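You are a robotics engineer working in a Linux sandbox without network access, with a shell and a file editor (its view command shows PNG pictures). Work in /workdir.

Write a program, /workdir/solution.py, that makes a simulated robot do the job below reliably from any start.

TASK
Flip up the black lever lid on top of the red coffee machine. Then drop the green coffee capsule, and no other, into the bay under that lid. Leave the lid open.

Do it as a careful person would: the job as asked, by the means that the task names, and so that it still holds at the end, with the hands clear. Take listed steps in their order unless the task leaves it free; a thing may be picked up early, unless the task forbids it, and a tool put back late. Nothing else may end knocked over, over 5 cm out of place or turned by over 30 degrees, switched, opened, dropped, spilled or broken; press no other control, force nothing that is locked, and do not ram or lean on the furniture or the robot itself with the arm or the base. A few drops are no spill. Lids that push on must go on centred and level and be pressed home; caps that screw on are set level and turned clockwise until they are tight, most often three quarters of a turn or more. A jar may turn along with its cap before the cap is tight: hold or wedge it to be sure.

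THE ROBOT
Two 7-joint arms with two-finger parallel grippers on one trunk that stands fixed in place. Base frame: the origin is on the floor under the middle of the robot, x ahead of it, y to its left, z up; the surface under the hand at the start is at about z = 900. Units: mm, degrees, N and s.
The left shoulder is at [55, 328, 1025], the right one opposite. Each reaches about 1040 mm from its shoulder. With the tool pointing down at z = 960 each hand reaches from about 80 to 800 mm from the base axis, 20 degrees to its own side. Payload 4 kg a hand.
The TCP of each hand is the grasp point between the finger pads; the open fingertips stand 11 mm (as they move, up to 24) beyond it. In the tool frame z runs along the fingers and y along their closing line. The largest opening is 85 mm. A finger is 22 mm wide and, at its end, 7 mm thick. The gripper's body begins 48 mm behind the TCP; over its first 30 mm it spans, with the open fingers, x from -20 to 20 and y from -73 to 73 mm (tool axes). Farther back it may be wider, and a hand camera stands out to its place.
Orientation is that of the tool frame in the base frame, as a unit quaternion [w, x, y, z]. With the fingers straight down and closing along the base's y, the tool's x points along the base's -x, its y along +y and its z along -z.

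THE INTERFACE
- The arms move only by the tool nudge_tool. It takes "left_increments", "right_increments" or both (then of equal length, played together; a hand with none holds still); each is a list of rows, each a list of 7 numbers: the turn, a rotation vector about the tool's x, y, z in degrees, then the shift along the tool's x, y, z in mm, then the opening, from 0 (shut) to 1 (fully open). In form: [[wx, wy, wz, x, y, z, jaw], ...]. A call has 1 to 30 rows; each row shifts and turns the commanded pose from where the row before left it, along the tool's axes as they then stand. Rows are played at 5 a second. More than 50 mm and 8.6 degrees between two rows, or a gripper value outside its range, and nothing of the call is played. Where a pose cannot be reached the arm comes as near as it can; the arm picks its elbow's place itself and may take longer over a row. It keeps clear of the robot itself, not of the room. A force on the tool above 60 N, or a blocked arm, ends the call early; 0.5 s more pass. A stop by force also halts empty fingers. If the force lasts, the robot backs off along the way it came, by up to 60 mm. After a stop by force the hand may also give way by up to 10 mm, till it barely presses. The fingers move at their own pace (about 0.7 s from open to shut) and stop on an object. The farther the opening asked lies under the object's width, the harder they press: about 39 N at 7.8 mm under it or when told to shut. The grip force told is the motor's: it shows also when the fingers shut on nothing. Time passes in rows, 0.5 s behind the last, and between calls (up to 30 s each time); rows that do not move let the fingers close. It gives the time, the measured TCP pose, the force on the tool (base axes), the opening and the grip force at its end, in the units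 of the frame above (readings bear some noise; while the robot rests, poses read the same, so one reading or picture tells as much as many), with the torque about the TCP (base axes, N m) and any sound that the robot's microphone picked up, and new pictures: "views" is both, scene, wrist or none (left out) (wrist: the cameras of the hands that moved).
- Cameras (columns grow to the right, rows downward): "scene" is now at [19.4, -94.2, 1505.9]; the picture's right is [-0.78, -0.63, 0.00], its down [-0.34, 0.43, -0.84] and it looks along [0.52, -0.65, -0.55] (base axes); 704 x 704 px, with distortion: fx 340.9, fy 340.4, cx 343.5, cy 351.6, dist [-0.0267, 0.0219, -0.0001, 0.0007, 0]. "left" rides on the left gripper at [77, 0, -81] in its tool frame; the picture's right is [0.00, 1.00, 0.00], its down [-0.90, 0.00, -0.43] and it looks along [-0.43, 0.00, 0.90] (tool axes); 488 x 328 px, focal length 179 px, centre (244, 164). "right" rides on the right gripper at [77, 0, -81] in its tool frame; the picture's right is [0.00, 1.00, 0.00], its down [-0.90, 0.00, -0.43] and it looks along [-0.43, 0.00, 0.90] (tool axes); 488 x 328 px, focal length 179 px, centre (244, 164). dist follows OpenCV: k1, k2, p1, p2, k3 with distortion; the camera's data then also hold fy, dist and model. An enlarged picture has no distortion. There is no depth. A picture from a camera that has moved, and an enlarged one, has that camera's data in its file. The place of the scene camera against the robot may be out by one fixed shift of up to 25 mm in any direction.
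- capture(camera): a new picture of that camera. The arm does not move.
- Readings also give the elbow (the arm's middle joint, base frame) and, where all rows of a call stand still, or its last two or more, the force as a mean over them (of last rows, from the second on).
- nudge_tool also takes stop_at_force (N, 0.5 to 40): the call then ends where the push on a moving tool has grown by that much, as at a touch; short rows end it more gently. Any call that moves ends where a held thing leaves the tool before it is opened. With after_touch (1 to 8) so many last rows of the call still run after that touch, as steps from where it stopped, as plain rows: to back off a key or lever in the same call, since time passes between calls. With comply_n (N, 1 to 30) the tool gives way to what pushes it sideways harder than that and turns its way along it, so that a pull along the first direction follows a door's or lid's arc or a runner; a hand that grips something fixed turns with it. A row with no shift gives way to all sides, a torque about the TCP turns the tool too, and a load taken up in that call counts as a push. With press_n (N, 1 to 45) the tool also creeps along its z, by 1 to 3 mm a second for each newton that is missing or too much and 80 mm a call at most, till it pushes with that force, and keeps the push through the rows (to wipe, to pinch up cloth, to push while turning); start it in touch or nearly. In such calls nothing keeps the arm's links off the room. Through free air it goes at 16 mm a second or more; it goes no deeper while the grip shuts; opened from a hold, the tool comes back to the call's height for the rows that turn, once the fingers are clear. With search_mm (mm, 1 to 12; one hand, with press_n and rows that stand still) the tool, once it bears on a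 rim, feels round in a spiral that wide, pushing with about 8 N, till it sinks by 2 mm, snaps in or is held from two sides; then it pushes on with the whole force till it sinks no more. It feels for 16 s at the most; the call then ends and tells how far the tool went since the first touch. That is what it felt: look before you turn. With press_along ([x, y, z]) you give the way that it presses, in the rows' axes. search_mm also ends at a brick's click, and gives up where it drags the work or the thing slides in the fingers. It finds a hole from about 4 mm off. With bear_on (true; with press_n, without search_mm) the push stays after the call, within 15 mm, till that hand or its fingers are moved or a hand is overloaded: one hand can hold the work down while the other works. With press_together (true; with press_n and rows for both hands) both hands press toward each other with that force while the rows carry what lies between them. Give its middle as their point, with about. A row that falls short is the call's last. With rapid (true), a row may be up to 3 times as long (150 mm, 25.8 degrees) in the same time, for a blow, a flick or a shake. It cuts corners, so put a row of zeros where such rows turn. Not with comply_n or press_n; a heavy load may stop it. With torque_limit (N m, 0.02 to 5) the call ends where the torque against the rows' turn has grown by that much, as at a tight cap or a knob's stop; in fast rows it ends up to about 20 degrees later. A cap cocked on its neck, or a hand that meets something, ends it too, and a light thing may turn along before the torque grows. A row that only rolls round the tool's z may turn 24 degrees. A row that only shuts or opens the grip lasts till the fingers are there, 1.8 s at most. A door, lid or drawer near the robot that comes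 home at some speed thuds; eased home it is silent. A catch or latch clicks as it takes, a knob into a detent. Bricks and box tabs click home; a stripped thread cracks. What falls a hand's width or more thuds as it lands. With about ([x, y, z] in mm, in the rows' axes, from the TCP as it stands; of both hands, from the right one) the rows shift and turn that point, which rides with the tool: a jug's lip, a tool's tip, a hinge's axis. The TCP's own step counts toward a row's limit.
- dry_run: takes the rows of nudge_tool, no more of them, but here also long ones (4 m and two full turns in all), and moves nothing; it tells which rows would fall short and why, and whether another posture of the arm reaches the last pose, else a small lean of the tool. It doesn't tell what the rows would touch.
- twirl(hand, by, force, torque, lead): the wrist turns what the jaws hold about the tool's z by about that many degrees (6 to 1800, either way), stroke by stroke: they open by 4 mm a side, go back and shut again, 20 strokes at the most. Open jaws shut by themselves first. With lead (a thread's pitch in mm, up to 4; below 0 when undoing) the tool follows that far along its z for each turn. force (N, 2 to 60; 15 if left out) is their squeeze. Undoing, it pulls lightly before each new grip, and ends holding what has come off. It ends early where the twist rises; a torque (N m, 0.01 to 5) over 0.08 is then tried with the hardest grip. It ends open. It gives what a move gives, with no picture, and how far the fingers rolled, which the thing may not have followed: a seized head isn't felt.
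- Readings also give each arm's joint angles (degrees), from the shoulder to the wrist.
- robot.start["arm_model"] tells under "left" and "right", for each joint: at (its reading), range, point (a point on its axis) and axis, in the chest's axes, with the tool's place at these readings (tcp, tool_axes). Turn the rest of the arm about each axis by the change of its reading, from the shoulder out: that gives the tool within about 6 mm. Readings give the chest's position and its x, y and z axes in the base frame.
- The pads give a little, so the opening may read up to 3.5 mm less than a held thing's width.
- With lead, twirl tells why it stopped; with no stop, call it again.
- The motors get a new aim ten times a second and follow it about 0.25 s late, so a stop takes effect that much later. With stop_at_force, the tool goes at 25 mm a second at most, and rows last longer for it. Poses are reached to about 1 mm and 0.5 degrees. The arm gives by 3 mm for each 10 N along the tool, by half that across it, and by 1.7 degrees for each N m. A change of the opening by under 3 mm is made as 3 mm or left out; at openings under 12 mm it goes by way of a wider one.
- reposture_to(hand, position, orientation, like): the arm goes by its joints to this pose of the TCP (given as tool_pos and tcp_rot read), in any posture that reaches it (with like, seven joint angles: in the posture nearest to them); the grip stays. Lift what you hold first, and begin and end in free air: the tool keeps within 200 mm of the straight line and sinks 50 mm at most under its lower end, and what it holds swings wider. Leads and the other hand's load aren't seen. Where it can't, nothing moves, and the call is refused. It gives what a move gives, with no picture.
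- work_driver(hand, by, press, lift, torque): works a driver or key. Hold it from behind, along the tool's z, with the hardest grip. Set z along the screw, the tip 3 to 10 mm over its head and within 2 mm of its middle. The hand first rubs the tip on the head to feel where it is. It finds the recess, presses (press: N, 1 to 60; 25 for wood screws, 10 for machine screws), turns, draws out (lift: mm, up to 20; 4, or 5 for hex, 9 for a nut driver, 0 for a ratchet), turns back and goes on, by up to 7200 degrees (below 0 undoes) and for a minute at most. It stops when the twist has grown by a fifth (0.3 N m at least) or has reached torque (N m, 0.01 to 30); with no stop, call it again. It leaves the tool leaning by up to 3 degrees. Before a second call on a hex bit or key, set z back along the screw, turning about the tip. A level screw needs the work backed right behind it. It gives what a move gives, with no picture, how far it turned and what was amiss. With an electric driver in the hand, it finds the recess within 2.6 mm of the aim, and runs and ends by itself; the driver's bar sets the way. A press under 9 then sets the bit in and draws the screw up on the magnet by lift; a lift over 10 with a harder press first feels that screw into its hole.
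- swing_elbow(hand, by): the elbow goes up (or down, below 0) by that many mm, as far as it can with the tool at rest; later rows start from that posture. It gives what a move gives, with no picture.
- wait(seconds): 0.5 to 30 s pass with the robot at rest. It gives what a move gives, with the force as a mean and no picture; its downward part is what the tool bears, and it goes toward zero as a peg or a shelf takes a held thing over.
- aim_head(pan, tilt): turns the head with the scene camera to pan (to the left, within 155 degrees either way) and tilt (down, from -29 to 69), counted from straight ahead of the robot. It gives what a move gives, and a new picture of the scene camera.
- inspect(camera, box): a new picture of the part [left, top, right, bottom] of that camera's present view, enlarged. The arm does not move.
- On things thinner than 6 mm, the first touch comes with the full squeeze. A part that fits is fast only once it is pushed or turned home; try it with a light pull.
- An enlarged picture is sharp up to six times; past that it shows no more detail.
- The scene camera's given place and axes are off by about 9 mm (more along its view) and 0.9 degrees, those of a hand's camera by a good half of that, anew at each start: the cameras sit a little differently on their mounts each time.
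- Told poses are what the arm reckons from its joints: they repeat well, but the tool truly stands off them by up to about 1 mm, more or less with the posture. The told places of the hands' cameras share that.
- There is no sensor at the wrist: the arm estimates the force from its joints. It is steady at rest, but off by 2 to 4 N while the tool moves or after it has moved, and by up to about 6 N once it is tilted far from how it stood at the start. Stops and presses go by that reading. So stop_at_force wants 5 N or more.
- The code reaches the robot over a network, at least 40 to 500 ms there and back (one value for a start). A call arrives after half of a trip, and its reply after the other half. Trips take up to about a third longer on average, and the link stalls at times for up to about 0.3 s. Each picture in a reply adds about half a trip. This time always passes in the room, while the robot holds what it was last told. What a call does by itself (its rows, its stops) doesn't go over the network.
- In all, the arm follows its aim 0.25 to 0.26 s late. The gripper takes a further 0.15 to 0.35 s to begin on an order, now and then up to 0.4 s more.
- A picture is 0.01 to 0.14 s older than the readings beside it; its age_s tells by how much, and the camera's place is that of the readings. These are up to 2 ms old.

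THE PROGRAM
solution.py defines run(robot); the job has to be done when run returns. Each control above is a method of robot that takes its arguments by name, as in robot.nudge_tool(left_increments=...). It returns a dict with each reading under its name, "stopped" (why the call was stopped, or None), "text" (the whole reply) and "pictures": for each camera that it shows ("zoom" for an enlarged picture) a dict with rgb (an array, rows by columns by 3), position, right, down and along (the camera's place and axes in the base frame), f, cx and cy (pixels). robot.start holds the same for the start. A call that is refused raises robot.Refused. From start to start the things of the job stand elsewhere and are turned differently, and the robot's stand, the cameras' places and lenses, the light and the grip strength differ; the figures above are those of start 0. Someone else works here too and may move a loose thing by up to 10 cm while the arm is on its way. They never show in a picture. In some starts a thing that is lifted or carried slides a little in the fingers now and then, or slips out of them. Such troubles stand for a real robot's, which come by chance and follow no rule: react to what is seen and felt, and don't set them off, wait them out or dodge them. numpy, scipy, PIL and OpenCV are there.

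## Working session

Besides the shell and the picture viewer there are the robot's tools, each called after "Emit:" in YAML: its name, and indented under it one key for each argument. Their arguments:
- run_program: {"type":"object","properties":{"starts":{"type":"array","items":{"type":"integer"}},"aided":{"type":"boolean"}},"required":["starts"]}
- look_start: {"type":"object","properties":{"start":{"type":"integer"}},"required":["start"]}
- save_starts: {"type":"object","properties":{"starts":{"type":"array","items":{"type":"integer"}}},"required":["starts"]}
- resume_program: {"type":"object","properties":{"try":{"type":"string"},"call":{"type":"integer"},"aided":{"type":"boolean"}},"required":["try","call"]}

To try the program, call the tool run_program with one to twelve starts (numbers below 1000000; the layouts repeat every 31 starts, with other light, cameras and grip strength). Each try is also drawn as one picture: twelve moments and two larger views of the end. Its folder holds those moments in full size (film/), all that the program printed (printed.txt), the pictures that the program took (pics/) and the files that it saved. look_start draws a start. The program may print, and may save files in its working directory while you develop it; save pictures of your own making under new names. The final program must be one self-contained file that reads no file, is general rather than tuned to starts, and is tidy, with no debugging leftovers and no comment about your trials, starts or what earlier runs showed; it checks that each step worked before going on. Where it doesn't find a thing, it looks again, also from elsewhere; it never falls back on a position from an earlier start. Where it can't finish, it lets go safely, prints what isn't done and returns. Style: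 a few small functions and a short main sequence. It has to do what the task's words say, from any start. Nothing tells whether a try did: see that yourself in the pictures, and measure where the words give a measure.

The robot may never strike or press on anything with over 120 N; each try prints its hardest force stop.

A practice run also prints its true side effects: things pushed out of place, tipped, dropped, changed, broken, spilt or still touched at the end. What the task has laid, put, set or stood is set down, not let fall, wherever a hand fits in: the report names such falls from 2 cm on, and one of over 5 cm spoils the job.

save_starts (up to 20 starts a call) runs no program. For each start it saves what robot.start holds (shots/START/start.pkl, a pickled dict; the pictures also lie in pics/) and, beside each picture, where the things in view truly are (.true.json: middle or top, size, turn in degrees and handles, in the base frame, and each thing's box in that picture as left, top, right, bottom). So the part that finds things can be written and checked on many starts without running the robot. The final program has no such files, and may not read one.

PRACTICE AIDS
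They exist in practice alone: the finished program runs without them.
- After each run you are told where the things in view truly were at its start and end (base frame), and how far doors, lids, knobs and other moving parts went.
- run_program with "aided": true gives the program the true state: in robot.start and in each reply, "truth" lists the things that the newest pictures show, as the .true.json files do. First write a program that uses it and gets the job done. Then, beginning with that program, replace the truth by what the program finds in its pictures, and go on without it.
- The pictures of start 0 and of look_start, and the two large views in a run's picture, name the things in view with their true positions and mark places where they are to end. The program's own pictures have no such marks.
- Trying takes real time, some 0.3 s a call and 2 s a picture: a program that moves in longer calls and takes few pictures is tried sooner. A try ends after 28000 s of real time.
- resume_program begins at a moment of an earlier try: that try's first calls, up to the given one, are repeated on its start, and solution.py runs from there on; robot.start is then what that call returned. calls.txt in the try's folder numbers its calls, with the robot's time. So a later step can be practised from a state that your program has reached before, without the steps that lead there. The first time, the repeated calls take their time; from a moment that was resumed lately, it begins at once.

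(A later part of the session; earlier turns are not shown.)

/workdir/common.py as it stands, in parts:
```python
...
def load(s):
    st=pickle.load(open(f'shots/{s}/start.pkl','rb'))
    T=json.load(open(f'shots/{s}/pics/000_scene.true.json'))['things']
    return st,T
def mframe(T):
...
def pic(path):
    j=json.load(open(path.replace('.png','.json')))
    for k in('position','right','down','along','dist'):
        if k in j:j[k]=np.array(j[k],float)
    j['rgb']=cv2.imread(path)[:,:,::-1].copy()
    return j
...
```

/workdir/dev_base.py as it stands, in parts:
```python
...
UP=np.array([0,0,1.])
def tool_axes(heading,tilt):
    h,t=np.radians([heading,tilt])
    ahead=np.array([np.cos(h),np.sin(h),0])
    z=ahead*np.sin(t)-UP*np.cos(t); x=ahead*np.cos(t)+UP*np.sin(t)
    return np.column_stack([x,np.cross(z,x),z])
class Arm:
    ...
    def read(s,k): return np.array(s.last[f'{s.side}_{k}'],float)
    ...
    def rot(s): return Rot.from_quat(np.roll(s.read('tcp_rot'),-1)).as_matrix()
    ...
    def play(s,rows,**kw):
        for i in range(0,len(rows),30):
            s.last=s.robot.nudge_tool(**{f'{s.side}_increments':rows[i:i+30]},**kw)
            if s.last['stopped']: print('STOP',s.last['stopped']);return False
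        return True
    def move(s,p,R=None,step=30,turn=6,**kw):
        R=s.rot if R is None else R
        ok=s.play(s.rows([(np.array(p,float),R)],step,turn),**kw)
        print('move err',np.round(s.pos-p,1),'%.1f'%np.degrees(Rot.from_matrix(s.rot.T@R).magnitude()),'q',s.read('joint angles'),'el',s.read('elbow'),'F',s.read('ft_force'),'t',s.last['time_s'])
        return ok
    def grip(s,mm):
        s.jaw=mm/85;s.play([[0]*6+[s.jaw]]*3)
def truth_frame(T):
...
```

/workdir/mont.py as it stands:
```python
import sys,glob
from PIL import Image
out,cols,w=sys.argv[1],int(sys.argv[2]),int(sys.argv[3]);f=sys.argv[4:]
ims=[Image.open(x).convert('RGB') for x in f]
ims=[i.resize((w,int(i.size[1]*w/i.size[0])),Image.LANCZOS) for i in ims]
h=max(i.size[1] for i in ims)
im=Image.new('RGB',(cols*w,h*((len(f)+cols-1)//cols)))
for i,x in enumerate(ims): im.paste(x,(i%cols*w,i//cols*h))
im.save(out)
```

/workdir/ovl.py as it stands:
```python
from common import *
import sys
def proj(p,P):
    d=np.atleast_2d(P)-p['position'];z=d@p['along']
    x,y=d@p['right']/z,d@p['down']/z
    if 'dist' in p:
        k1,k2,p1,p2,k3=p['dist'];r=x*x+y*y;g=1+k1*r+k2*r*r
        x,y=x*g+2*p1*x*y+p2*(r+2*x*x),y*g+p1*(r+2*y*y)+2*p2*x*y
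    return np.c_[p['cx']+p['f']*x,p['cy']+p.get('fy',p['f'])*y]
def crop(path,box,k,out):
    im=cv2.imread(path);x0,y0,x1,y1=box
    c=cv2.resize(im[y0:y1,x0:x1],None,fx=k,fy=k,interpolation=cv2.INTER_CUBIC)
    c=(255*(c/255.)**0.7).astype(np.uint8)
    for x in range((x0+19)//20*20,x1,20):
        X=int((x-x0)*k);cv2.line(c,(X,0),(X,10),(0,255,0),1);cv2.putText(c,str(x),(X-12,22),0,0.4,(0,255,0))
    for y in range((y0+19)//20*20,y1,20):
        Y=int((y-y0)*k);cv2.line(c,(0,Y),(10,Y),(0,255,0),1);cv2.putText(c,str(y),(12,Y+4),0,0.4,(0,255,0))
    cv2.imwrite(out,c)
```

View /workdir/m.png

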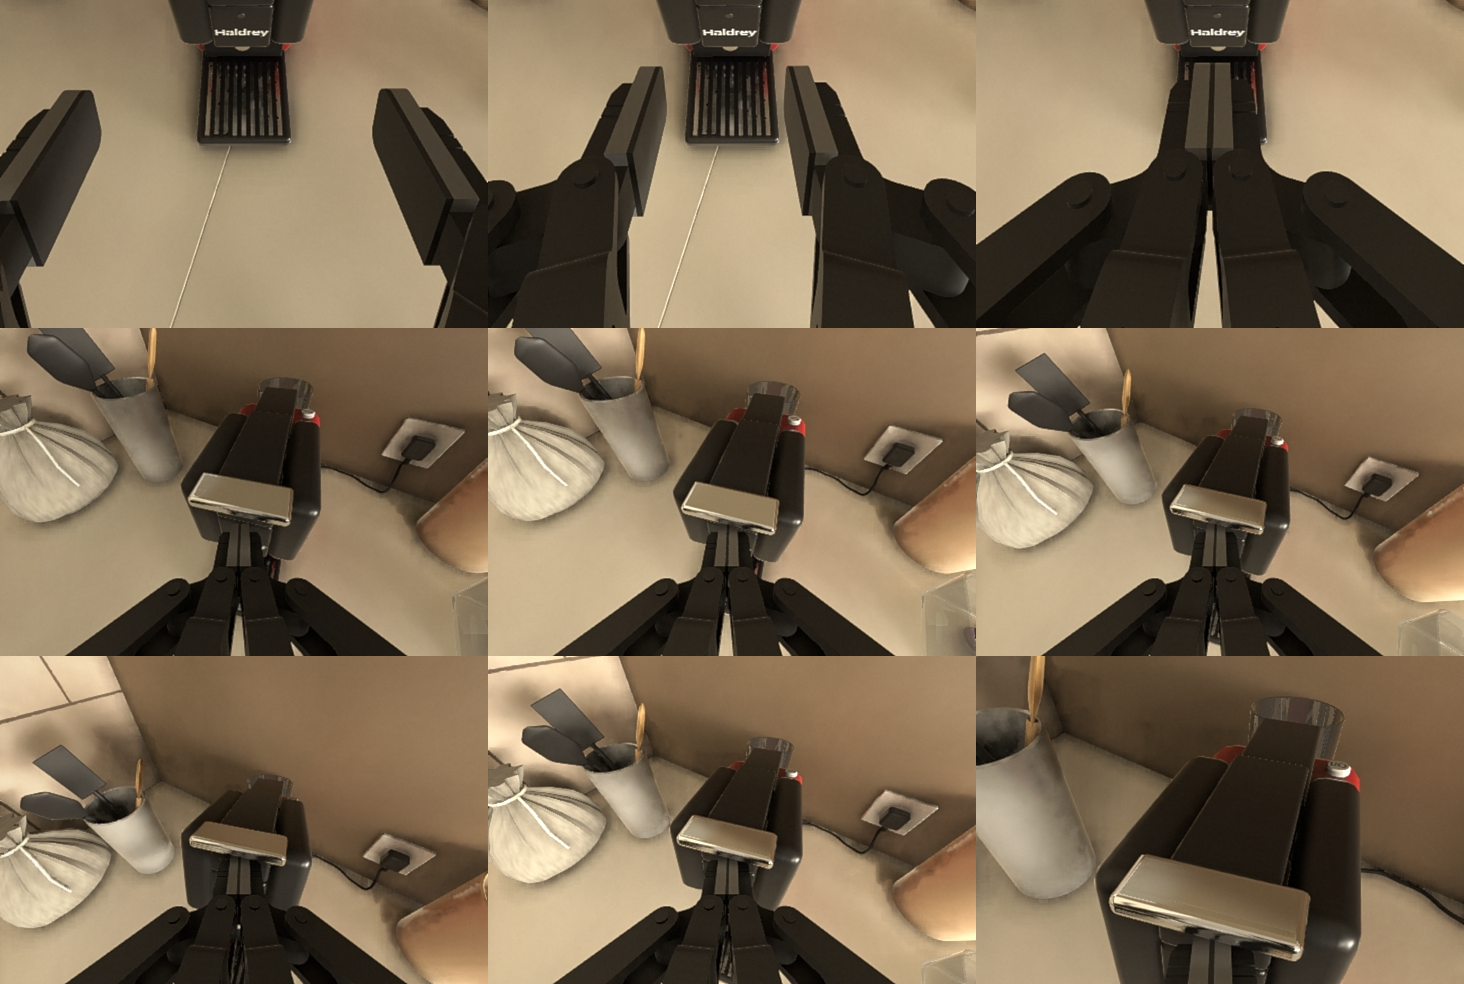

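```bash
cd /workdir; python3 - <<'E'
from ovl import *
st,T=load(14);R,o=mframe(T)
D='runs/006_start14/pics/'
for i,n in enumerate(['010_right','014_right','019_right','027_right']):
    crop(D+n+'.png',(170,130,330,250),4,f'c{i}.png');print((pic(D+n+'.png')['position']-o)@R)
E
python3 mont.py m.png 2 640 c0.png c1.png c2.png c3.png;  python3 mont.py m2.png 3 480 runs/006_start14/film/0[3-8]*; cat runs/006_start14/calls.txt | cut -c1-150 | sed -n 5,16p
```

```text
[  17.62108481  -65.12827537 1228.8       ]
[  10.96034403  -58.9570087  1247.8       ]
[  11.75864413  -19.12608206 1294.4       ]
[  19.97393666   49.07222414 1344.7       ]
5 15.4 s nudge_tool
6 15.6 s inspect
7 17.2 s nudge_tool
8 19.6 s nudge_tool
9 20.8 s nudge_tool
10 22.2 s nudge_tool
11 24.6 s nudge_tool
12 26.9 s nudge_tool
13 29.7 s nudge_tool
14 31.8 s nudge_tool
15 34.3 s nudge_tool
16 36.5 s nudge_tool
```

View /workdir/m.png

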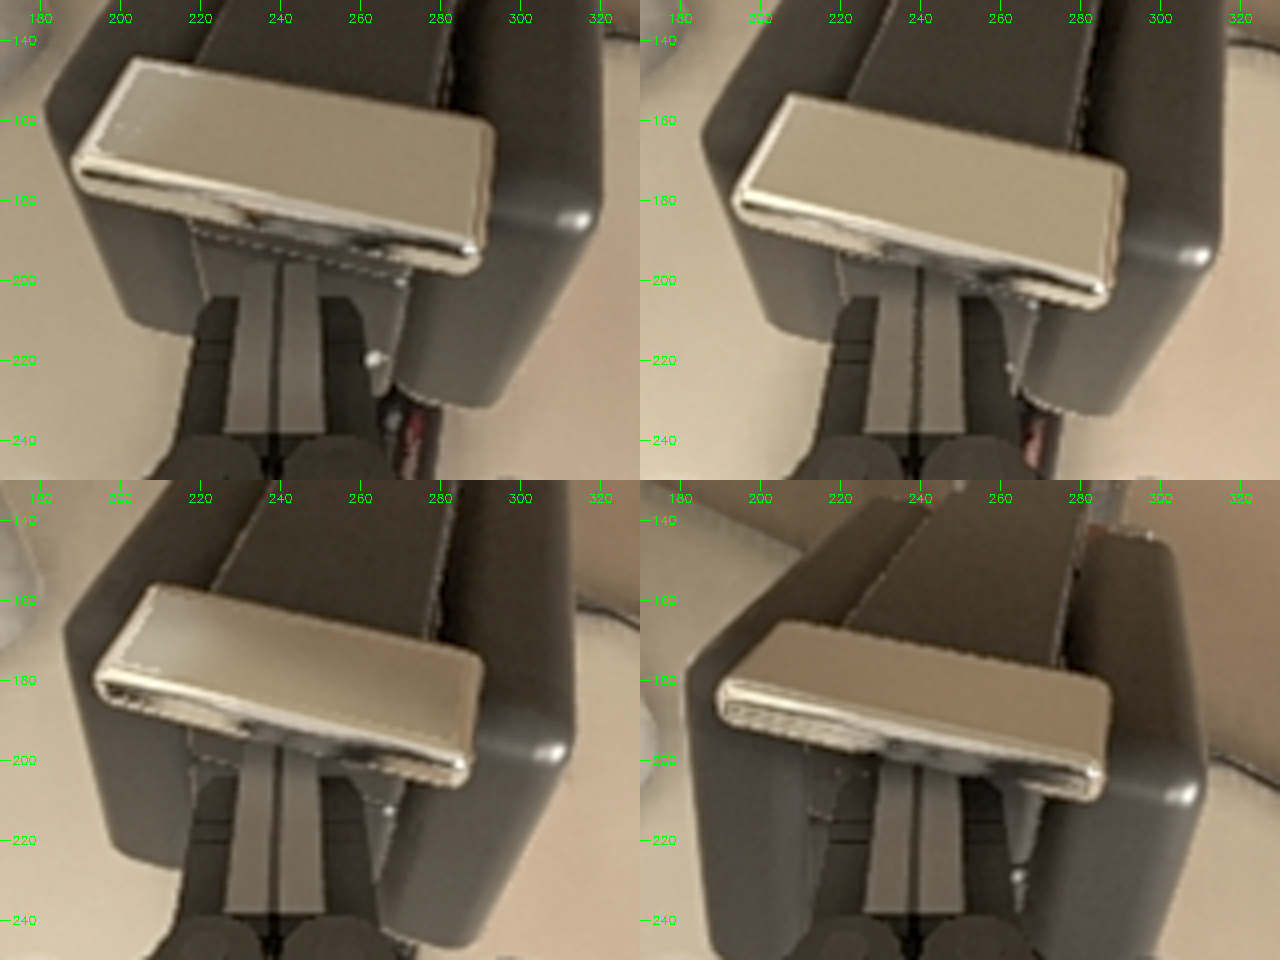

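View /workdir/m2.png

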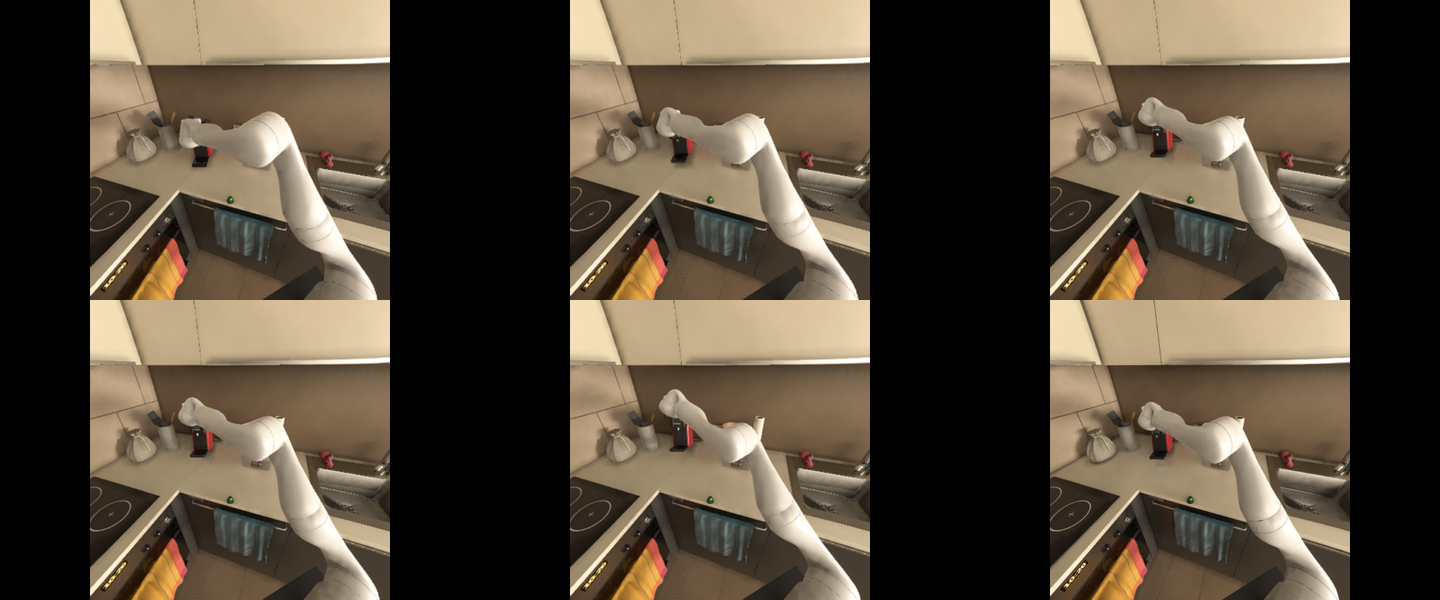

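```bash
cd /workdir; cat > exp.py <<'E'
def run(robot):
    R,o,hd=truth_frame(robot.start['truth'])
    M=lambda x,y,z:o+R@np.array([x,y,z],float)
    a=Arm(robot,'right');a.jaw=0.0
    R0=a.rot;p0=a.pos
    for i in range(16):
        a.play([[0,0,0,*map(float,R0.T@np.array([0,0,2.5])),0.0],[0]*7,[0]*7,[0]*7])
        lid=[t for t in a.last['truth'] if t['name']=='capsule lid'][0]
        print((i+1)*2.5,((a.pos-p0)@R).round(1),'rot',(np.degrees(Rot.from_matrix(a.rot@R0.T).as_rotvec())@R).round(1),'F',(a.read('ft_force')@R).round(1),'T',(a.read('ft_torque')@R).round(2),lid['now'],((lid['handles'][0]-o)@R).round(0),a.read('opening'))
E
cat dev_base.py exp.py > solution.py
```

```text
(no output)
```

Emit:
resume_program:
  try: "runs/006_start14"
  call: 8
  aided: true

```text
start 14: the program ran to its end; ended at 43 s after 16 calls; force stops 0; side effects: coffee machine lid is still touched; picture: runs/007_start14/film.png
truly, at the start (base frame, mm): capsule lid middle [900.0, -122.0, 1142.0], turned to -0.0 degrees (shut 0.0, open 95.0); coffee capsule middle [502.0, -194.0, 913.0], turned -126.0 degrees; back left hob knob middle [329.0, 350.0, 783.0], turned to 0.0 degrees (shut 0.0, open 270.0); front left hob knob middle [279.0, 392.0, 783.0], turned to 0.0 degrees (shut 0.0, open 270.0); back right hob knob middle [490.0, 216.0, 783.0], turned to 0.0 degrees (shut 0.0, open 270.0); oven function dial middle [217.0, 443.0, 785.0], turned to 0.0 degrees (shut 0.0, open 180.0); coffee capsule middle [693.0, -470.0, 917.0], turned -40.0 degrees; front right hob knob middle [540.0, 174.0, 783.0], turned to 0.0 degrees (shut 0.0, open 270.0); coffee capsule middle [718.0, -439.0, 917.0], turned -40.0 degrees; capsule box middle [721.0,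 -467.0, 942.0], turned 50.0 degrees; coffee capsule middle [723.0, -495.0, 917.0], turned -40.0 degrees; coffee capsule middle [749.0, -465.0, 917.0], turned -40.0 degrees
truly, at the end (base frame, mm): capsule lid middle [902.0, -122.0, 1144.0], turned to 0.1 degrees (shut 0.0, open 95.0); coffee capsule middle [502.0, -194.0, 913.0], turned -126.0 degrees; capsule coffee machine middle [999.0, -161.0, 1020.0], turned -112.0 degrees; coffee machine power key middle [1024.0, -214.0, 1111.0], slid to -0.0 (shut 0.0, open 3.0); water tank middle [1120.0, -210.0, 1015.0], turned -40.0 degrees; back left hob knob middle [329.0, 350.0, 783.0], turned to 0.0 degrees (shut 0.0, open 270.0); front left hob knob middle [279.0, 392.0, 783.0], turned to 0.0 degrees (shut 0.0, open 270.0); back right hob knob middle [490.0, 216.0, 783.0], turned to 0.0 degrees (shut 0.0, open 270.0); wooden spoon middle [1184.0, 57.0, 1049.0], turned 8.0 degrees; serving spoon middle [1174.0, 94.0, 1049.0], turned -70.0 degrees; oven function dial middle [217.0, 443.0, 785.0], turned to 0.0 degrees (shut 0.0, open 180.0); front right hob knob middle [540.0, 174.0, 783.0], turned to 0.0 degrees (shut 0.0, open 270.0); capsule coffee machine plug middle [1043.0, -463.0, 1020.0], turned -130.0 degrees; utensil crock middle [1190.0, 79.0, 1000.0], turned -40.0 degrees; coffee capsule middle [749.0, -465.0, 917.0], turned -40.0 degrees; capsule box middle [721.0, -467.0, 942.0], turned 50.0 degrees
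truly, parts that move: capsule lid turns from 0 (shut) to 95 (open) degrees: -0 at the start, -0 to 0.1 on the way, 0.1 at the end; back left hob knob turns from 0 (shut) to 270 (open) degrees: 0 at the start, 0 to 0 on the way, 0 at the end; front left hob knob turns from 0 (shut) to 270 (open) degrees: 0 at the start, 0 to 0 on the way, 0 at the end; back right hob knob turns from 0 (shut) to 270 (open) degrees: 0 at the start, 0 to 0 on the way, 0 at the end; oven function dial turns from 0 (shut) to 180 (open) degrees: 0 at the start, 0 to 0 on the way, 0 at the end; front right hob knob turns from 0 (shut) to 270 (open) degrees: 0 at the start, 0 to 0 on the way, 0 at the end; oven temperature dial turns from 0 (shut) to 300 (open) degrees: 0 at the start, 0 to 0 on the way, 0 at the end; coffee machine power key slides from 0 (shut) to 3 (open) mm: -0 at the start, -0 to -0 on the way, -0 at the end
2.5 [-0.2 -0.4  2.8] rot [ 0.  -0.1 -0.1] F [1.3 0.8 3. ] T [-0.61 -0.34  0.02] -0.0 [  -0.   -0. 1143.] 0.0
5.0 [-0.1 -0.1  5. ] rot [ 0.  -0.1 -0.1] F [0.9 0.8 2.9] T [-0.47 -0.45 -0.05] -0.0 [  -0.   -0. 1143.] 0.0
7.5 [ 0.  -0.3  8.1] rot [ 0.  -0.  -0.2] F [0.6 0.2 4. ] T [-0.57 -0.41 -0.05] -0.0 [  -0.   -0. 1143.] 0.0
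10.0 [ 0.  -0.3 10. ] rot [ 0.  -0.1 -0.1] F [0.1 0.3 3.1] T [-0.48 -0.52 -0.09] -0.0 [  -0.   -0. 1143.] 0.0
12.5 [-0.2 -0.4 10.5] rot [-0.1 -0.1 -0.1] F [ 0.2 -0.6 -2.3] T [-0.64 -0.55 -0.09] 0.0 [  -0.   -0. 1143.] 0.0
15.0 [ 0.  -0.3 10.8] rot [-0.4 -0.2 -0.1] F [ 1.  -2.  -1.3] T [-0.71 -0.54 -0.1 ] 0.1 [  -0.   -0. 1143.] 0.0
17.5 [-0.1 -0.4 10.9] rot [-0.6 -0.3 -0.1] F [ 0.9 -1.8 -2.9] T [-0.76 -0.53 -0.1 ] 0.1 [  -0.   -0. 1143.] 0.0
20.0 [-0.5 -0.4 11.2] rot [-0.7 -0.5 -0.2] F [ 0.2 -2.5 -5.5] T [-0.72 -0.61 -0.21] 0.1 [-1.000e+00  1.000e+00  1.143e+03] 0.0
22.5 [-0.4 -0.3 11.5] rot [-0.8 -0.6 -0.1] F [-0.9 -2.4 -5. ] T [-0.72 -0.54 -0.15] 0.1 [-1.000e+00  1.000e+00  1.144e+03] 0.0
25.0 [-0.4  0.4 12.3] rot [-0.9 -0.7  0. ] F [-0.8 -2.4 -5.1] T [-0.67 -0.6  -0.03] 0.1 [-0.000e+00  1.000e+00  1.144e+03] 0.0
27.5 [-0.3  0.7 12.9] rot [-1.  -0.8 -0.1] F [ -0.   -2.9 -10.6] T [-0.79 -0.37 -0.1 ] 0.1 [-1.000e+00  2.000e+00  1.145e+03] 0.0
30.0 [-0.2  0.7 13. ] rot [-1.1 -1.  -0.1] F [  1.   -3.4 -10.7] T [-0.87 -0.49 -0.05] 0.1 [-1.000e+00  2.000e+00  1.145e+03] 0.0
32.5 [-1.4  0.9 13.7] rot [-1.2 -1.1 -0.2] F [  2.8  -3.1 -11.2] T [-0.78 -0.45 -0.06] 0.1 [-2.000e+00  1.000e+00  1.145e+03] 0.0
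35.0 [-1.8  0.7 13.4] rot [-1.3 -1.2 -0.1] F [  1.8  -4.  -10. ] T [-0.79 -0.42 -0.03] 0.1 [-2.000e+00  1.000e+00  1.145e+03] 0.0
37.5 [-1.9  1.2 14.2] rot [-1.3 -1.3 -0.1] F [  2.3  -3.5 -10.3] T [-0.77 -0.46 -0.07] 0.1 [  -2.    2. 1146.] 0.0
40.0 [-1.8  1.1 13.8] rot [-1.5 -1.5 -0.2] F [  3.6  -2.5 -10.1] T [-0.86 -0.44  0.13] 0.1 [  -2.    2. 1146.] 0.0
```

```bash
cd /workdir; cat > exp.py <<'E'
def run(robot):
    R,o,hd=truth_frame(robot.start['truth'])
    M=lambda x,y,z:o+R@np.array([x,y,z],float)
    a=Arm(robot,'right')
    Rl=tool_axes(hd,65)
    a.jaw=76/85
    corner=Rl@np.array([11,0,18.])
    a.move(M(0,-45,1155)-corner,Rl)
    a.move(M(0,6,1154)-corner,Rl,step=10,stop_at_force=8)
    a.grip(0);a.grip(0)
    robot.capture(camera='right')
    R0=a.rot;p0=a.pos
    for i in range(16):
        d=R@np.array([0,-0.5 if i<8 else 0,4.])
        a.play([[0,0,0,*map(float,R0.T@d),0.0],[0]*7,[0]*7,[0]*7])
        lid=[t for t in a.last['truth'] if t['name']=='capsule lid'][0]
        print((i+1)*4,((a.pos-p0)@R).round(1),'rot',(np.degrees(Rot.from_matrix(a.rot@R0.T).as_rotvec())@R).round(1),'F',(a.read('ft_force')@R).round(1),'T',(a.read('ft_torque')@R).round(2),lid['now'],((lid['pivot']-o)@R-[0,113,1141]).round(0),a.read('opening'),a.read('grasp_force'),a.last.get('sound'))
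    robot.capture(camera='right')
E
cat dev_base.py exp.py > solution.py
```

```text
(no output)
```

Emit:
resume_program:
  try: "runs/006_start14"
  call: 2
  aided: true

```text
start 14: the program ran to its end; ended at 43 s after 22 calls; force stops 0; side effects: coffee machine lid is still touched; picture: runs/008_start14/film.png
truly, at the start (base frame, mm): capsule lid middle [900.0, -122.0, 1142.0], turned to -0.0 degrees (shut 0.0, open 95.0); coffee capsule middle [502.0, -194.0, 913.0], turned -126.0 degrees; back left hob knob middle [329.0, 350.0, 783.0], turned to 0.0 degrees (shut 0.0, open 270.0); front left hob knob middle [279.0, 392.0, 783.0], turned to 0.0 degrees (shut 0.0, open 270.0); back right hob knob middle [490.0, 216.0, 783.0], turned to 0.0 degrees (shut 0.0, open 270.0); oven function dial middle [217.0, 443.0, 785.0], turned to 0.0 degrees (shut 0.0, open 180.0); coffee capsule middle [693.0, -470.0, 917.0], turned -40.0 degrees; front right hob knob middle [540.0, 174.0, 783.0], turned to 0.0 degrees (shut 0.0, open 270.0); coffee capsule middle [718.0, -439.0, 917.0], turned -40.0 degrees; capsule box middle [721.0, -467.0, 942.0], turned 50.0 degrees; coffee capsule middle [723.0, -495.0, 917.0], turned -40.0 degrees; coffee capsule middle [749.0, -465.0, 917.0], turned -40.0 degrees
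truly, at the end (base frame, mm): capsule lid middle [903.0, -117.0, 1144.0], turned to 0.1 degrees (shut 0.0, open 95.0); coffee capsule middle [502.0, -194.0, 913.0], turned -126.0 degrees; capsule bay top [923.0, -125.0, 1110.0], turned -113.0 degrees; coffee machine espresso key middle [1019.0, -123.0, 1111.0], slid to -0.0 (shut 0.0, open 3.0); coffee machine lungo key middle [988.0, -196.0, 1111.0], slid to -0.0 (shut 0.0, open 3.0); capsule coffee machine middle [999.0, -158.0, 1020.0], turned -113.0 degrees; coffee machine power key middle [1023.0, -211.0, 1111.0], slid to -0.0 (shut 0.0, open 3.0); water tank middle [1119.0, -209.0, 1016.0], turned -41.0 degrees; back left hob knob middle [329.0, 350.0, 783.0], turned to 0.0 degrees (shut 0.0, open 270.0); front left hob knob middle [279.0, 392.0, 783.0], turned to 0.0 degrees (shut 0.0, open 270.0); wooden spoon middle [1184.0, 57.0, 1049.0], turned 8.0 degrees; serving spoon middle [1174.0, 94.0, 1049.0], turned -70.0 degrees; back right hob knob middle [490.0, 216.0, 783.0], turned to 0.0 degrees (shut 0.0, open 270.0); oven function dial middle [217.0, 443.0, 785.0], turned to 0.0 degrees (shut 0.0, open 180.0); front right hob knob middle [540.0, 174.0, 783.0], turned to 0.0 degrees (shut 0.0, open 270.0); utensil crock middle [1190.0, 79.0, 1000.0], turned -40.0 degrees
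truly, parts that move: capsule lid turns from 0 (shut) to 95 (open) degrees: -0 at the start, -0 to 0.1 on the way, 0.1 at the end; back left hob knob turns from 0 (shut) to 270 (open) degrees: 0 at the start, 0 to 0 on the way, 0 at the end; front left hob knob turns from 0 (shut) to 270 (open) degrees: 0 at the start, 0 to 0 on the way, 0 at the end; back right hob knob turns from 0 (shut) to 270 (open) degrees: 0 at the start, 0 to 0 on the way, 0 at the end; oven function dial turns from 0 (shut) to 180 (open) degrees: 0 at the start, 0 to 0 on the way, 0 at the end; front right hob knob turns from 0 (shut) to 270 (open) degrees: 0 at the start, 0 to 0 on the way, 0 at the end; coffee machine lungo key slides from 0 (shut) to 3 (open) mm: -0 at the start, -0 to -0 on the way, -0 at the end; coffee machine espresso key slides from 0 (shut) to 3 (open) mm: -0 at the start, -0 to -0 on the way, -0 at the end
move err [-0.7  0.1 -0.8] 0.1 q [ 44.8  42.6  18.7  58.1  52.1  50.7 -80.6] el [ 266.9 -132.1 1333.1] F [-1.1 -1.8  4.5] t 12.8
move err [-0.4  0.   0.8] 0.1 q [ 38.7  47.2  16.6  48.6  48.8  50.5 -74. ] el [ 305.2 -141.  1309. ] F [-1.8 -2.4  4.5] t 15.6
4 [0.  0.  0.3] rot [-0.3 -0.1 -0.2] F [ 0.3 -2.8 -3.9] T [-0.49 -0.37 -0.62] 0.0 [0. 0. 0.] 60.0 43.3 None
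8 [-0.3 -0.1  0.4] rot [-0.6 -0.2 -0.3] F [ 3.  -4.7 -8.2] T [-0.61  0.08  0.15] 0.1 [-1. -0.  0.] 60.0 41.7 None
12 [-0.3 -0.2  0.5] rot [-0.7 -0.3 -0.4] F [ 2.  -4.4 -7.6] T [-0.67 -0.07 -0.53] 0.1 [-1. -0.  0.] 60.0 42.0 None
16 [-0.7 -0.3  0.5] rot [-0.8 -0.3 -0.4] F [ 3.5 -4.4 -9.2] T [-0.64  0.21  0.14] 0.1 [-1. -0.  0.] 60.0 41.8 None
20 [-1.7 -0.1  0.7] rot [-1.  -0.3 -0.6] F [ 3.6 -3.2 -9.4] T [-0.6   0.35  0.12] 0.1 [-1. -0.  0.] 60.0 41.7 None
24 [-2.  -0.1  0.8] rot [-1.2 -0.5 -0.7] F [ 3.6 -3.4 -9.6] T [-0.63  0.33  0.06] 0.1 [-2. -1.  0.] 60.0 41.6 None
28 [-3.7 -0.5  0.9] rot [-1.4 -0.7 -0.8] F [ 2.5 -4.4 -7.9] T [-0.67  0.17 -0.54] 0.1 [-2. -1.  0.] 60.0 41.3 None
STOP stopped in row 4 (right hand): the arm was blocked; the commanded pose is now the measured one
32 [-3.6 -0.4  1.1] rot [-1.6 -1.1 -0.8] F [ 1.9 -4.1 -1.3] T [-0.68 -0.27 -0.65] 0.0 [-2. -1.  0.] 60.0 41.6 None
36 [-4.  -0.4  1.3] rot [-1.9 -1.  -1. ] F [ 1.4 -4.1 -4.7] T [-0.62 -0.33 -0.71] 0.1 [-3. -1.  0.] 60.0 41.5 None
40 [-4.3 -0.4  1.4] rot [-2. -1. -1.] F [ 2.7 -5.2 -7. ] T [-0.68 -0.18 -0.39] 0.1 [-3. -1.  0.] 60.0 41.2 None
44 [-4.7 -0.3  1.5] rot [-2.2 -1.1 -1.1] F [ 2.6 -4.3 -7.9] T [-0.77 -0.08 -0.05] 0.1 [-3. -1.  0.] 60.0 40.9 None
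48 [-5.3 -0.2  1.7] rot [-2.4 -1.1 -1.2] F [ 3.9 -6.  -8.2] T [-0.66  0.28 -0.09] 0.1 [-4. -1.  0.] 60.0 41.4 None
52 [-5.6  0.1  2.2] rot [-2.6 -1.2 -1.3] F [ 3.4 -5.9 -8.2] T [-0.68  0.45 -0.02] 0.1 [-4. -1.  0.] 60.0 41.5 None
56 [-6.6  0.7  2.9] rot [-2.7 -1.2 -1.3] F [ 4.2 -6.6 -9.3] T [-0.39  0.41 -0.19] 0.1 [-4.  0.  1.] 60.0 41.2 None
60 [-7.   0.9  3.2] rot [-2.8 -1.4 -1.3] F [ 3.3 -7.1 -8.5] T [-0.45  0.25 -0.44] 0.1 [-4.  0.  1.] 60.0 41.3 None
64 [-7.9  1.3  4. ] rot [-2.9 -1.7 -1.3] F [ 3.4 -6.9 -8.4] T [-0.65  0.36 -0.33] 0.1 [-5.  0.  2.] 60.0 41.4 None
```

```bash
cd /workdir; cat > exp.py <<'E'
def run(robot):
    R,o,hd=truth_frame(robot.start['truth'])
    a=Arm(robot,'right');a.jaw=0.0
    R0=a.rot;p0=a.pos
    def show(tag):
        lid=[t for t in a.last['truth'] if t['name']=='capsule lid'][0]
        print(tag,((a.pos-p0)@R).round(1),'rot',(np.degrees(Rot.from_matrix(a.rot@R0.T).as_rotvec())@R).round(1),'F',(a.read('ft_force')@R).round(1),'T',(a.read('ft_torque')@R).round(2),lid['now'],((lid['pivot']-o)@R-[0,113,1141]).round(0),a.last['time_s'])
    def step(d,n=1,**kw):
        a.play([[0,0,0,*map(float,R0.T@R@np.array(d,float)),0.0]]*n+[[0]*7]*3,**kw);show(d)
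    for i in range(5): step([0,0,-3])
    a.last=robot.wait(seconds=3);show('wait')
    step([0,0,5],3)
    a.last=robot.wait(seconds=1);show('wait')
    step([0,0,5],4)
    a.last=robot.wait(seconds=3);show('wait')
    print(a.last['text'])
    R0=a.rot
    a.play([[0]*7]*15,press_n=25,press_along=list(map(float,R0.T@UP)));show('press')
    print(a.last['text'].split('\n')[0], a.last['text'].split('\n')[-3:])
E
cat dev_base.py exp.py > solution.py; cat runs/008_start14/calls.txt | head -9
```

```text
1 11.1 s reposture_to
2 11.2 s inspect
3 12.8 s nudge_tool
4 15.6 s nudge_tool
5 17.4 s nudge_tool
6 18.7 s nudge_tool
7 18.8 s capture
8 20.3 s nudge_tool
9 21.8 s nudge_tool
```

Emit:
resume_program:
  try: "runs/008_start14"
  call: 6
  aided: true

```text
start 14: the program ran to its end; ended at 43 s after 11 calls; force stops 0; side effects: coffee machine lid is still touched; picture: runs/009_start14/film.png
truly, at the start (base frame, mm): capsule lid middle [900.0, -122.0, 1142.0], turned to -0.0 degrees (shut 0.0, open 95.0); coffee capsule middle [502.0, -194.0, 913.0], turned -126.0 degrees; back left hob knob middle [329.0, 350.0, 783.0], turned to 0.0 degrees (shut 0.0, open 270.0); front left hob knob middle [279.0, 392.0, 783.0], turned to 0.0 degrees (shut 0.0, open 270.0); back right hob knob middle [490.0, 216.0, 783.0], turned to 0.0 degrees (shut 0.0, open 270.0); oven function dial middle [217.0, 443.0, 785.0], turned to 0.0 degrees (shut 0.0, open 180.0); coffee capsule middle [693.0, -470.0, 917.0], turned -40.0 degrees; front right hob knob middle [540.0, 174.0, 783.0], turned to 0.0 degrees (shut 0.0, open 270.0); coffee capsule middle [718.0, -439.0, 917.0], turned -40.0 degrees; capsule box middle [721.0, -467.0, 942.0], turned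 50.0 degrees; coffee capsule middle [723.0, -495.0, 917.0], turned -40.0 degrees; coffee capsule middle [749.0, -465.0, 917.0], turned -40.0 degrees
truly, at the end (base frame, mm): capsule lid middle [908.0, -108.0, 1143.0], turned to 0.1 degrees (shut 0.0, open 95.0); coffee capsule middle [502.0, -194.0, 913.0], turned -126.0 degrees; capsule bay top [928.0, -117.0, 1109.0], turned -114.0 degrees; coffee machine espresso key middle [1024.0, -116.0, 1110.0], slid to -0.0 (shut 0.0, open 3.0); coffee machine lungo key middle [992.0, -189.0, 1112.0], slid to -0.0 (shut 0.0, open 3.0); capsule coffee machine middle [1003.0, -153.0, 1020.0], turned -114.0 degrees; coffee machine power key middle [1026.0, -205.0, 1111.0], slid to -0.0 (shut 0.0, open 3.0); water tank middle [1122.0, -206.0, 1016.0], turned -42.0 degrees; back left hob knob middle [329.0, 350.0, 783.0], turned to 0.0 degrees (shut 0.0, open 270.0); wooden spoon middle [1184.0, 57.0, 1049.0], turned 8.0 degrees; front left hob knob middle [279.0, 392.0, 783.0], turned to 0.0 degrees (shut 0.0, open 270.0); serving spoon middle [1174.0, 94.0, 1049.0], turned -70.0 degrees; back right hob knob middle [490.0, 216.0, 783.0], turned to 0.0 degrees (shut 0.0, open 270.0); oven function dial middle [217.0, 443.0, 785.0], turned to 0.0 degrees (shut 0.0, open 180.0); utensil crock middle [1190.0, 79.0, 1000.0], turned -40.0 degrees; spatula middle [1209.0, 95.0, 1052.0], turned -64.0 degrees
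truly, parts that move: capsule lid turns from 0 (shut) to 95 (open) degrees: -0 at the start, -0 to 0.1 on the way, 0.1 at the end; back left hob knob turns from 0 (shut) to 270 (open) degrees: 0 at the start, 0 to 0 on the way, 0 at the end; front left hob knob turns from 0 (shut) to 270 (open) degrees: 0 at the start, 0 to 0 on the way, 0 at the end; back right hob knob turns from 0 (shut) to 270 (open) degrees: 0 at the start, 0 to 0 on the way, 0 at the end; oven function dial turns from 0 (shut) to 180 (open) degrees: 0 at the start, 0 to 0 on the way, 0 at the end; front right hob knob turns from 0 (shut) to 270 (open) degrees: 0 at the start, 0 to 0 on the way, 0 at the end; coffee machine espresso key slides from 0 (shut) to 3 (open) mm: -0 at the start, -0 to -0 on the way, -0 at the end; coffee machine lungo key slides from 0 (shut) to 3 (open) mm: -0 at the start, -0 to -0 on the way, -0 at the end
[0, 0, -3] [ 0.1  0.1 -0.1] rot [ 0.2  0.  -0.2] F [-0.1 -0.9  8.2] T [-0.51 -0.26 -0.49] -0.0 [0. 0. 0.] 20.1
[0, 0, -3] [ 0.1  0.3 -0.3] rot [0.4 0.2 0.1] F [-1.1  0.1 10.8] T [-0.43 -0.3  -0.49] -0.0 [0. 0. 0.] 21.6
[0, 0, -3] [ 0.1  0.6 -0.7] rot [0.7 0.2 0. ] F [ 2.8 -1.3 12.8] T [-0.38  0.05  1.04] -0.0 [0. 0. 0.] 23.0
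[0, 0, -3] [ 0.   0.8 -1. ] rot [ 0.8  0.3 -0. ] F [ 2.7 -1.5 14.4] T [-0.31  0.02  0.98] -0.0 [0. 0. 0.] 24.5
[0, 0, -3] [-0.1  1.  -1.1] rot [1.  0.4 0.1] F [ 0.6 -0.9 17.9] T [-0.41 -0.34 -0.45] -0.0 [0. 0. 0.] 26.0
wait [ 0.   1.6 -1.8] rot [1.  0.5 0. ] F [ 0.2  0.1 17.4] T [-0.42 -0.34 -0.45] -0.0 [0. 0. 0.] 29.6
[0, 0, 5] [ 0.   1.6 -1.5] rot [-0.2 -0.  -0.3] F [1.6 0.9 5.4] T [-0.67 -0.12 -0.46] 0.0 [0. 0. 0.] 31.5
wait [-0.1  1.5 -1.4] rot [-0.2 -0.1 -0.3] F [ 1.5 -0.3  4.4] T [-0.68 -0.24 -0.82] 0.0 [0. 0. 0.] 33.1
[0, 0, 5] [-3.2  1.1 -0.9] rot [-1.2 -0.3 -0.8] F [ 4.  -4.7 -1.8] T [-0.83  0.09 -0.38] 0.1 [-2. -1.  0.] 35.2
wait [-3.4  1.1 -0.9] rot [-1.2 -0.5 -0.6] F [ 3.7 -2.8 -2.8] T [-0.9   0.16  0.36] 0.1 [-2. -1.  0.] 38.8
time_s: 38.8
left_tool_pos: [373.9, 335.2, 1129.5]
left_tcp_rot: [0.001, 0.001, 1.0, 0.0]
left_ft_force: [-0.5, 0.4, 0.0]
left_mean force: [-0.51, 0.32, 0.03]
left_ft_torque: [-0.06, 0.05, 0.01]
left_opening: 85.1
left_grasp_force: 0.1
left_joint angles: [-108.8, -20.2, -77.8, 89.9, -19.8, 94.2, -149.8]
left_elbow: [99.0, 183.1, 1416.9]
right_tool_pos: [845.8, -97.6, 1151.3]
right_tcp_rot: [0.105, 0.834, -0.16, 0.518]
right_ft_force: [-4.0, -2.4, -2.8]
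right_mean force: [-4.88, -1.89, -2.23]
right_ft_torque: [0.48, 0.78, 0.36]
right_opening: 60.0
right_grasp_force: 41.3
right_joint angles: [38.0, 48.3, 15.6, 45.2, 46.9, 53.0, -71.2]
right_elbow: [312.1, -139.9, 1303.0]
chest position: [0.2, 0.1, 1024.7]
chest axes: [[1.0, 0.0, -0.0002], [0.0, 1.0, 0.0], [0.0002, 0.0, 1.0]]
head pan, tilt: [-21.5, 30.9]
STOP stopped in row 15 (right hand): the arm was blocked; the commanded pose is now the measured one
press [-19.6   4.6   2.5] rot [-3.3 -3.1 -1. ] F [ 2.5 -6.8 -5.8] T [-0.65  0.29 -0.77] 0.1 [-15.   2.   1.] 43.0
time_s: 43.0 ['head pan, tilt: [-21.5, 30.9]', 'stops so far: 1', 'stopped in row 15 (right hand): the arm was blocked; the commanded pose is now the measured one']
```

```bash
cd /workdir; cat > exp.py <<'E'
def run(robot):
    R,o,hd=truth_frame(robot.start['truth'])
    M=lambda x,y,z:o+R@np.array([x,y,z],float)
    side='right' if o[1]<0 else 'left'
    a=Arm(robot,side)
    Rt=tool_axes(hd,60)
    q=np.roll(Rot.from_matrix(Rt).as_quat(),1)
    like=list(a.read('joint angles'));like[4]=0;like[5]=40;like[6]=0
    a.last=robot.reposture_to(hand=side,position=list(map(float,M(0,-100,1200))),orientation=list(map(float,q)),like=list(map(float,like)))
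    a.grip(0)
    Rl=tool_axes(hd,75)
    corner=Rl@np.array([11,0,24.])
    a.move(M(0,-45,1128)-corner,Rl)
    a.move(M(0,0,1128)-corner,Rl,step=10,stop_at_force=8)
    R0=a.rot;p0=a.pos
    for i in range(12):
        ok=a.play([[0,0,0,*map(float,R0.T@np.array([0,0,5.])),0.0],[0]*7,[0]*7,[0]*7])
        lid=[t for t in a.last['truth'] if t['name']=='capsule lid'][0]
        print((i+1)*5,((a.pos-p0)@R).round(1),'F',(a.read('ft_force')@R).round(1),lid['now'],((lid['pivot']-o)@R-[0,113,1141]).round(0),a.last.get('sound'))
        if not ok or lid['now']>15: break
E
cat dev_base.py exp.py > solution.py
```

```text
(no output)
```

Emit:
run_program:
  starts: [0,25]
  aided: true

```text
start 0: the program ran to its end; ended at 22 s after 11 calls; force stops 1, the hardest at 60 N; side effects: blue towel is still touched; picture: runs/010_start0/film.png
truly, at the start (base frame, mm): capsule lid middle [523.0, -720.0, 1142.0], turned to -0.0 degrees (shut 0.0, open 95.0); coffee capsule middle [138.0, -633.0, 913.0], turned 89.0 degrees; coffee capsule middle [173.0, -822.0, 917.0], turned -84.0 degrees; coffee capsule middle [133.0, -827.0, 917.0], turned -84.0 degrees; capsule box middle [155.0, -844.0, 942.0], turned 6.0 degrees; coffee capsule middle [177.0, -862.0, 917.0], turned -84.0 degrees; coffee capsule middle [137.0, -866.0, 917.0], turned -84.0 degrees; kitchen roll middle [71.0, -999.0, 1045.0], turned -84.0 degrees; beige pot middle [252.0, -1000.0, 1003.0], turned -84.0 degrees; oven function dial middle [423.0, 161.0, 785.0], turned to 0.0 degrees (shut 0.0, open 180.0); front left hob knob middle [432.0, 82.0, 783.0], turned to 0.0 degrees (shut 0.0, open 270.0); capsule coffee machine middle [567.0, -816.0, 1019.0], turned -156.0 degrees
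truly, at the end (base frame, mm): capsule lid middle [518.0, -724.0, 1142.0], turned to -0.0 degrees (shut 0.0, open 95.0); coffee capsule middle [138.0, -633.0, 913.0], turned 89.0 degrees; capsule coffee machine middle [564.0, -820.0, 1019.0], turned -154.0 degrees; coffee machine power key middle [546.0, -875.0, 1110.0], slid to -0.0 (shut 0.0, open 3.0); water tank middle [620.0, -937.0, 1015.0], turned -82.0 degrees; oven function dial middle [423.0, 161.0, 785.0], turned to 0.0 degrees (shut 0.0, open 180.0); wooden spoon middle [852.0, -788.0, 1049.0], turned -35.0 degrees; serving spoon middle [871.0, -753.0, 1049.0], turned -114.0 degrees; coffee capsule middle [173.0, -822.0, 917.0], turned -84.0 degrees; front left hob knob middle [432.0, 82.0, 783.0], turned to 0.0 degrees (shut 0.0, open 270.0); capsule coffee machine plug middle [390.0, -1065.0, 1020.0], turned -174.0 degrees; utensil crock middle [872.0, -775.0, 1000.0], turned -84.0 degrees; coffee capsule middle [177.0, -862.0, 917.0], turned -84.0 degrees; capsule box middle [155.0, -844.0, 942.0], turned 6.0 degrees; spatula middle [897.0, -777.0, 1052.0], turned -108.0 degrees; beige pot middle [252.0, -1000.0, 1003.0], turned -84.0 degrees
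truly, parts that move: capsule lid turns from 0 (shut) to 95 (open) degrees: -0 at the start, -0 to 0.1 on the way, -0 at the end; oven function dial turns from 0 (shut) to 180 (open) degrees: 0 at the start, 0 to 0 on the way, 0 at the end; front left hob knob turns from 0 (shut) to 270 (open) degrees: 0 at the start, 0 to 0 on the way, 0 at the end; oven temperature dial turns from 0 (shut) to 300 (open) degrees: 0 at the start, 0 to 0 on the way, 0 at the end; coffee machine power key slides from 0 (shut) to 3 (open) mm: -0 at the start, -0 to -0 on the way, -0 at the end
move err [-1.  -1.3 -0.7] 0.4 q [-125.9  -47.7  -82.2  125.   -23.8   -3.   -25.7] el [ 235.8  -68.  1303.1] F [ 1.9 -0.6  0.9] t 8.8
move err [0.9 0.5 0.2] 0.4 q [-135.2  -44.6  -88.8  121.4  -22.6   -6.9  -25.4] el [ 264.9 -110.1 1320.1] F [ 1.5 -0.5 -0.1] t 11.2
5 [ 0.4 -0.4  5.2] F [-1.1  2.  -1.1] -0.0 [ 0. -0.  0.] None
10 [ 0.5 -0.3  8.7] F [-2.3  2.  -5.4] 0.1 [ 0. -0.  0.] None
15 [ 1.2  1.3 11.6] F [ -0.8   2.9 -19. ] 0.1 [1. 2. 2.] None
20 [ 3.2 -0.  10.8] F [ -1.2   5.2 -18.9] 0.1 [1. 0. 1.] None
25 [ 6.5 -3.  11.5] F [ -0.5   6.2 -18.4] 0.1 [ 4. -1.  1.] None
30 [ 8.3 -4.3 12. ] F [ -1.6   6.9 -18.5] 0.1 [ 5. -1.  1.] None
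STOP stopped in row 3 (right hand): the force on the tool passed its limit at 60 N (the readings are from after the stop); the commanded pose is now the measured one
35 [ 7.1 -6.1 26.2] F [-1.3  1.5  2.8] -0.0 [4. 2. 0.] None

start 25: the program ran to its end; ended at 23 s after 11 calls; force stops 1, the hardest at 60 N; side effects: none; picture: runs/010_start25/film.png
truly, at the start (base frame, mm): capsule lid middle [563.0, -721.0, 1142.0], turned to -0.0 degrees (shut 0.0, open 95.0); coffee capsule middle [90.0, -579.0, 913.0], turned 63.0 degrees; coffee capsule middle [173.0, -831.0, 917.0], turned -83.0 degrees; coffee capsule middle [213.0, -827.0, 917.0], turned -83.0 degrees; capsule box middle [196.0, -849.0, 942.0], turned 7.0 degrees; coffee capsule middle [178.0, -871.0, 917.0], turned -83.0 degrees; coffee capsule middle [218.0, -866.0, 917.0], turned -83.0 degrees; kitchen roll middle [113.0, -1005.0, 1045.0], turned -83.0 degrees; oven function dial middle [455.0, 159.0, 785.0], turned to 0.0 degrees (shut 0.0, open 180.0); beige pot middle [294.0, -1003.0, 1003.0], turned -83.0 degrees; front left hob knob middle [465.0, 79.0, 783.0], turned to 0.0 degrees (shut 0.0, open 270.0)
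truly, at the end (base frame, mm): capsule lid middle [565.0, -727.0, 1142.0], turned to -0.0 degrees (shut 0.0, open 95.0); coffee capsule middle [90.0, -579.0, 913.0], turned 63.0 degrees; capsule coffee machine middle [609.0, -822.0, 1019.0], turned -155.0 degrees; coffee machine power key middle [591.0, -878.0, 1110.0], slid to -0.0 (shut 0.0, open 3.0); water tank middle [664.0, -942.0, 1015.0], turned -83.0 degrees; wooden spoon middle [892.0, -787.0, 1049.0], turned -35.0 degrees; serving spoon middle [911.0, -752.0, 1049.0], turned -113.0 degrees; oven function dial middle [455.0, 159.0, 785.0], turned to 0.0 degrees (shut 0.0, open 180.0); utensil crock middle [912.0, -774.0, 1000.0], turned -83.0 degrees; coffee capsule middle [213.0, -827.0, 917.0], turned -83.0 degrees; capsule coffee machine plug middle [433.0, -1068.0, 1020.0], turned -173.0 degrees; spatula middle [937.0, -776.0, 1052.0], turned -107.0 degrees; front left hob knob middle [465.0, 79.0, 783.0], turned to 0.0 degrees (shut 0.0, open 270.0); coffee capsule middle [218.0, -866.0, 917.0], turned -83.0 degrees; capsule box middle [196.0, -849.0, 942.0], turned 7.0 degrees
truly, parts that move: capsule lid turns from 0 (shut) to 95 (open) degrees: -0 at the start, -0 to 0.1 on the way, -0 at the end; oven function dial turns from 0 (shut) to 180 (open) degrees: 0 at the start, 0 to 0 on the way, 0 at the end; front left hob knob turns from 0 (shut) to 270 (open) degrees: 0 at the start, 0 to 0 on the way, 0 at the end; oven temperature dial turns from 0 (shut) to 300 (open) degrees: 0 at the start, 0 to 0 on the way, 0 at the end; coffee machine power key slides from 0 (shut) to 3 (open) mm: -0 at the start, -0 to -0 on the way, -0 at the end
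move err [ 0.3 -0.7  0.9] 0.6 q [-129.8  -50.5  -85.3  119.2  -17.7   -0.3  -34.9] el [ 261.8  -70.  1287.2] F [-3.4 -2.  -0.6] t 9.0
move err [ 0.2 -0.2 -1.3] 0.7 q [-138.7  -47.   -91.5  115.2  -16.3   -2.8  -33.6] el [ 286.1 -115.  1307. ] F [-2.5 -0.5 -2.6] t 11.6
5 [ 0.1 -0.5  5.3] F [ 2.5 -0.3 -2.1] -0.0 [ 0. -0.  0.] None
10 [ 0.4 -0.6 10.1] F [ 3.1 -0.3 -3.8] 0.0 [ 0. -0.  0.] None
15 [ 0.6 -0.4 10.8] F [  2.1  -2.6 -19.3] 0.1 [ 0. -0.  0.] None
20 [ 0.9  1.4 14.3] F [  3.4   1.9 -22.4] 0.1 [0. 3. 2.] None
25 [ 0.6  0.2 20.8] F [  2.4   3.6 -18.3] 0.1 [-0.  2.  6.] None
30 [ 1.6  1.5 23.6] F [  2.2   3.9 -22. ] 0.1 [1. 4. 8.] None
STOP stopped in row 4 (right hand): the force on the tool passed its limit at 60 N (the readings are from after the stop); the commanded pose is now the measured one
35 [ 0.1  0.  32.3] F [ 1.4 -0.4 -2.7] -0.0 [0. 5. 0.] None
```

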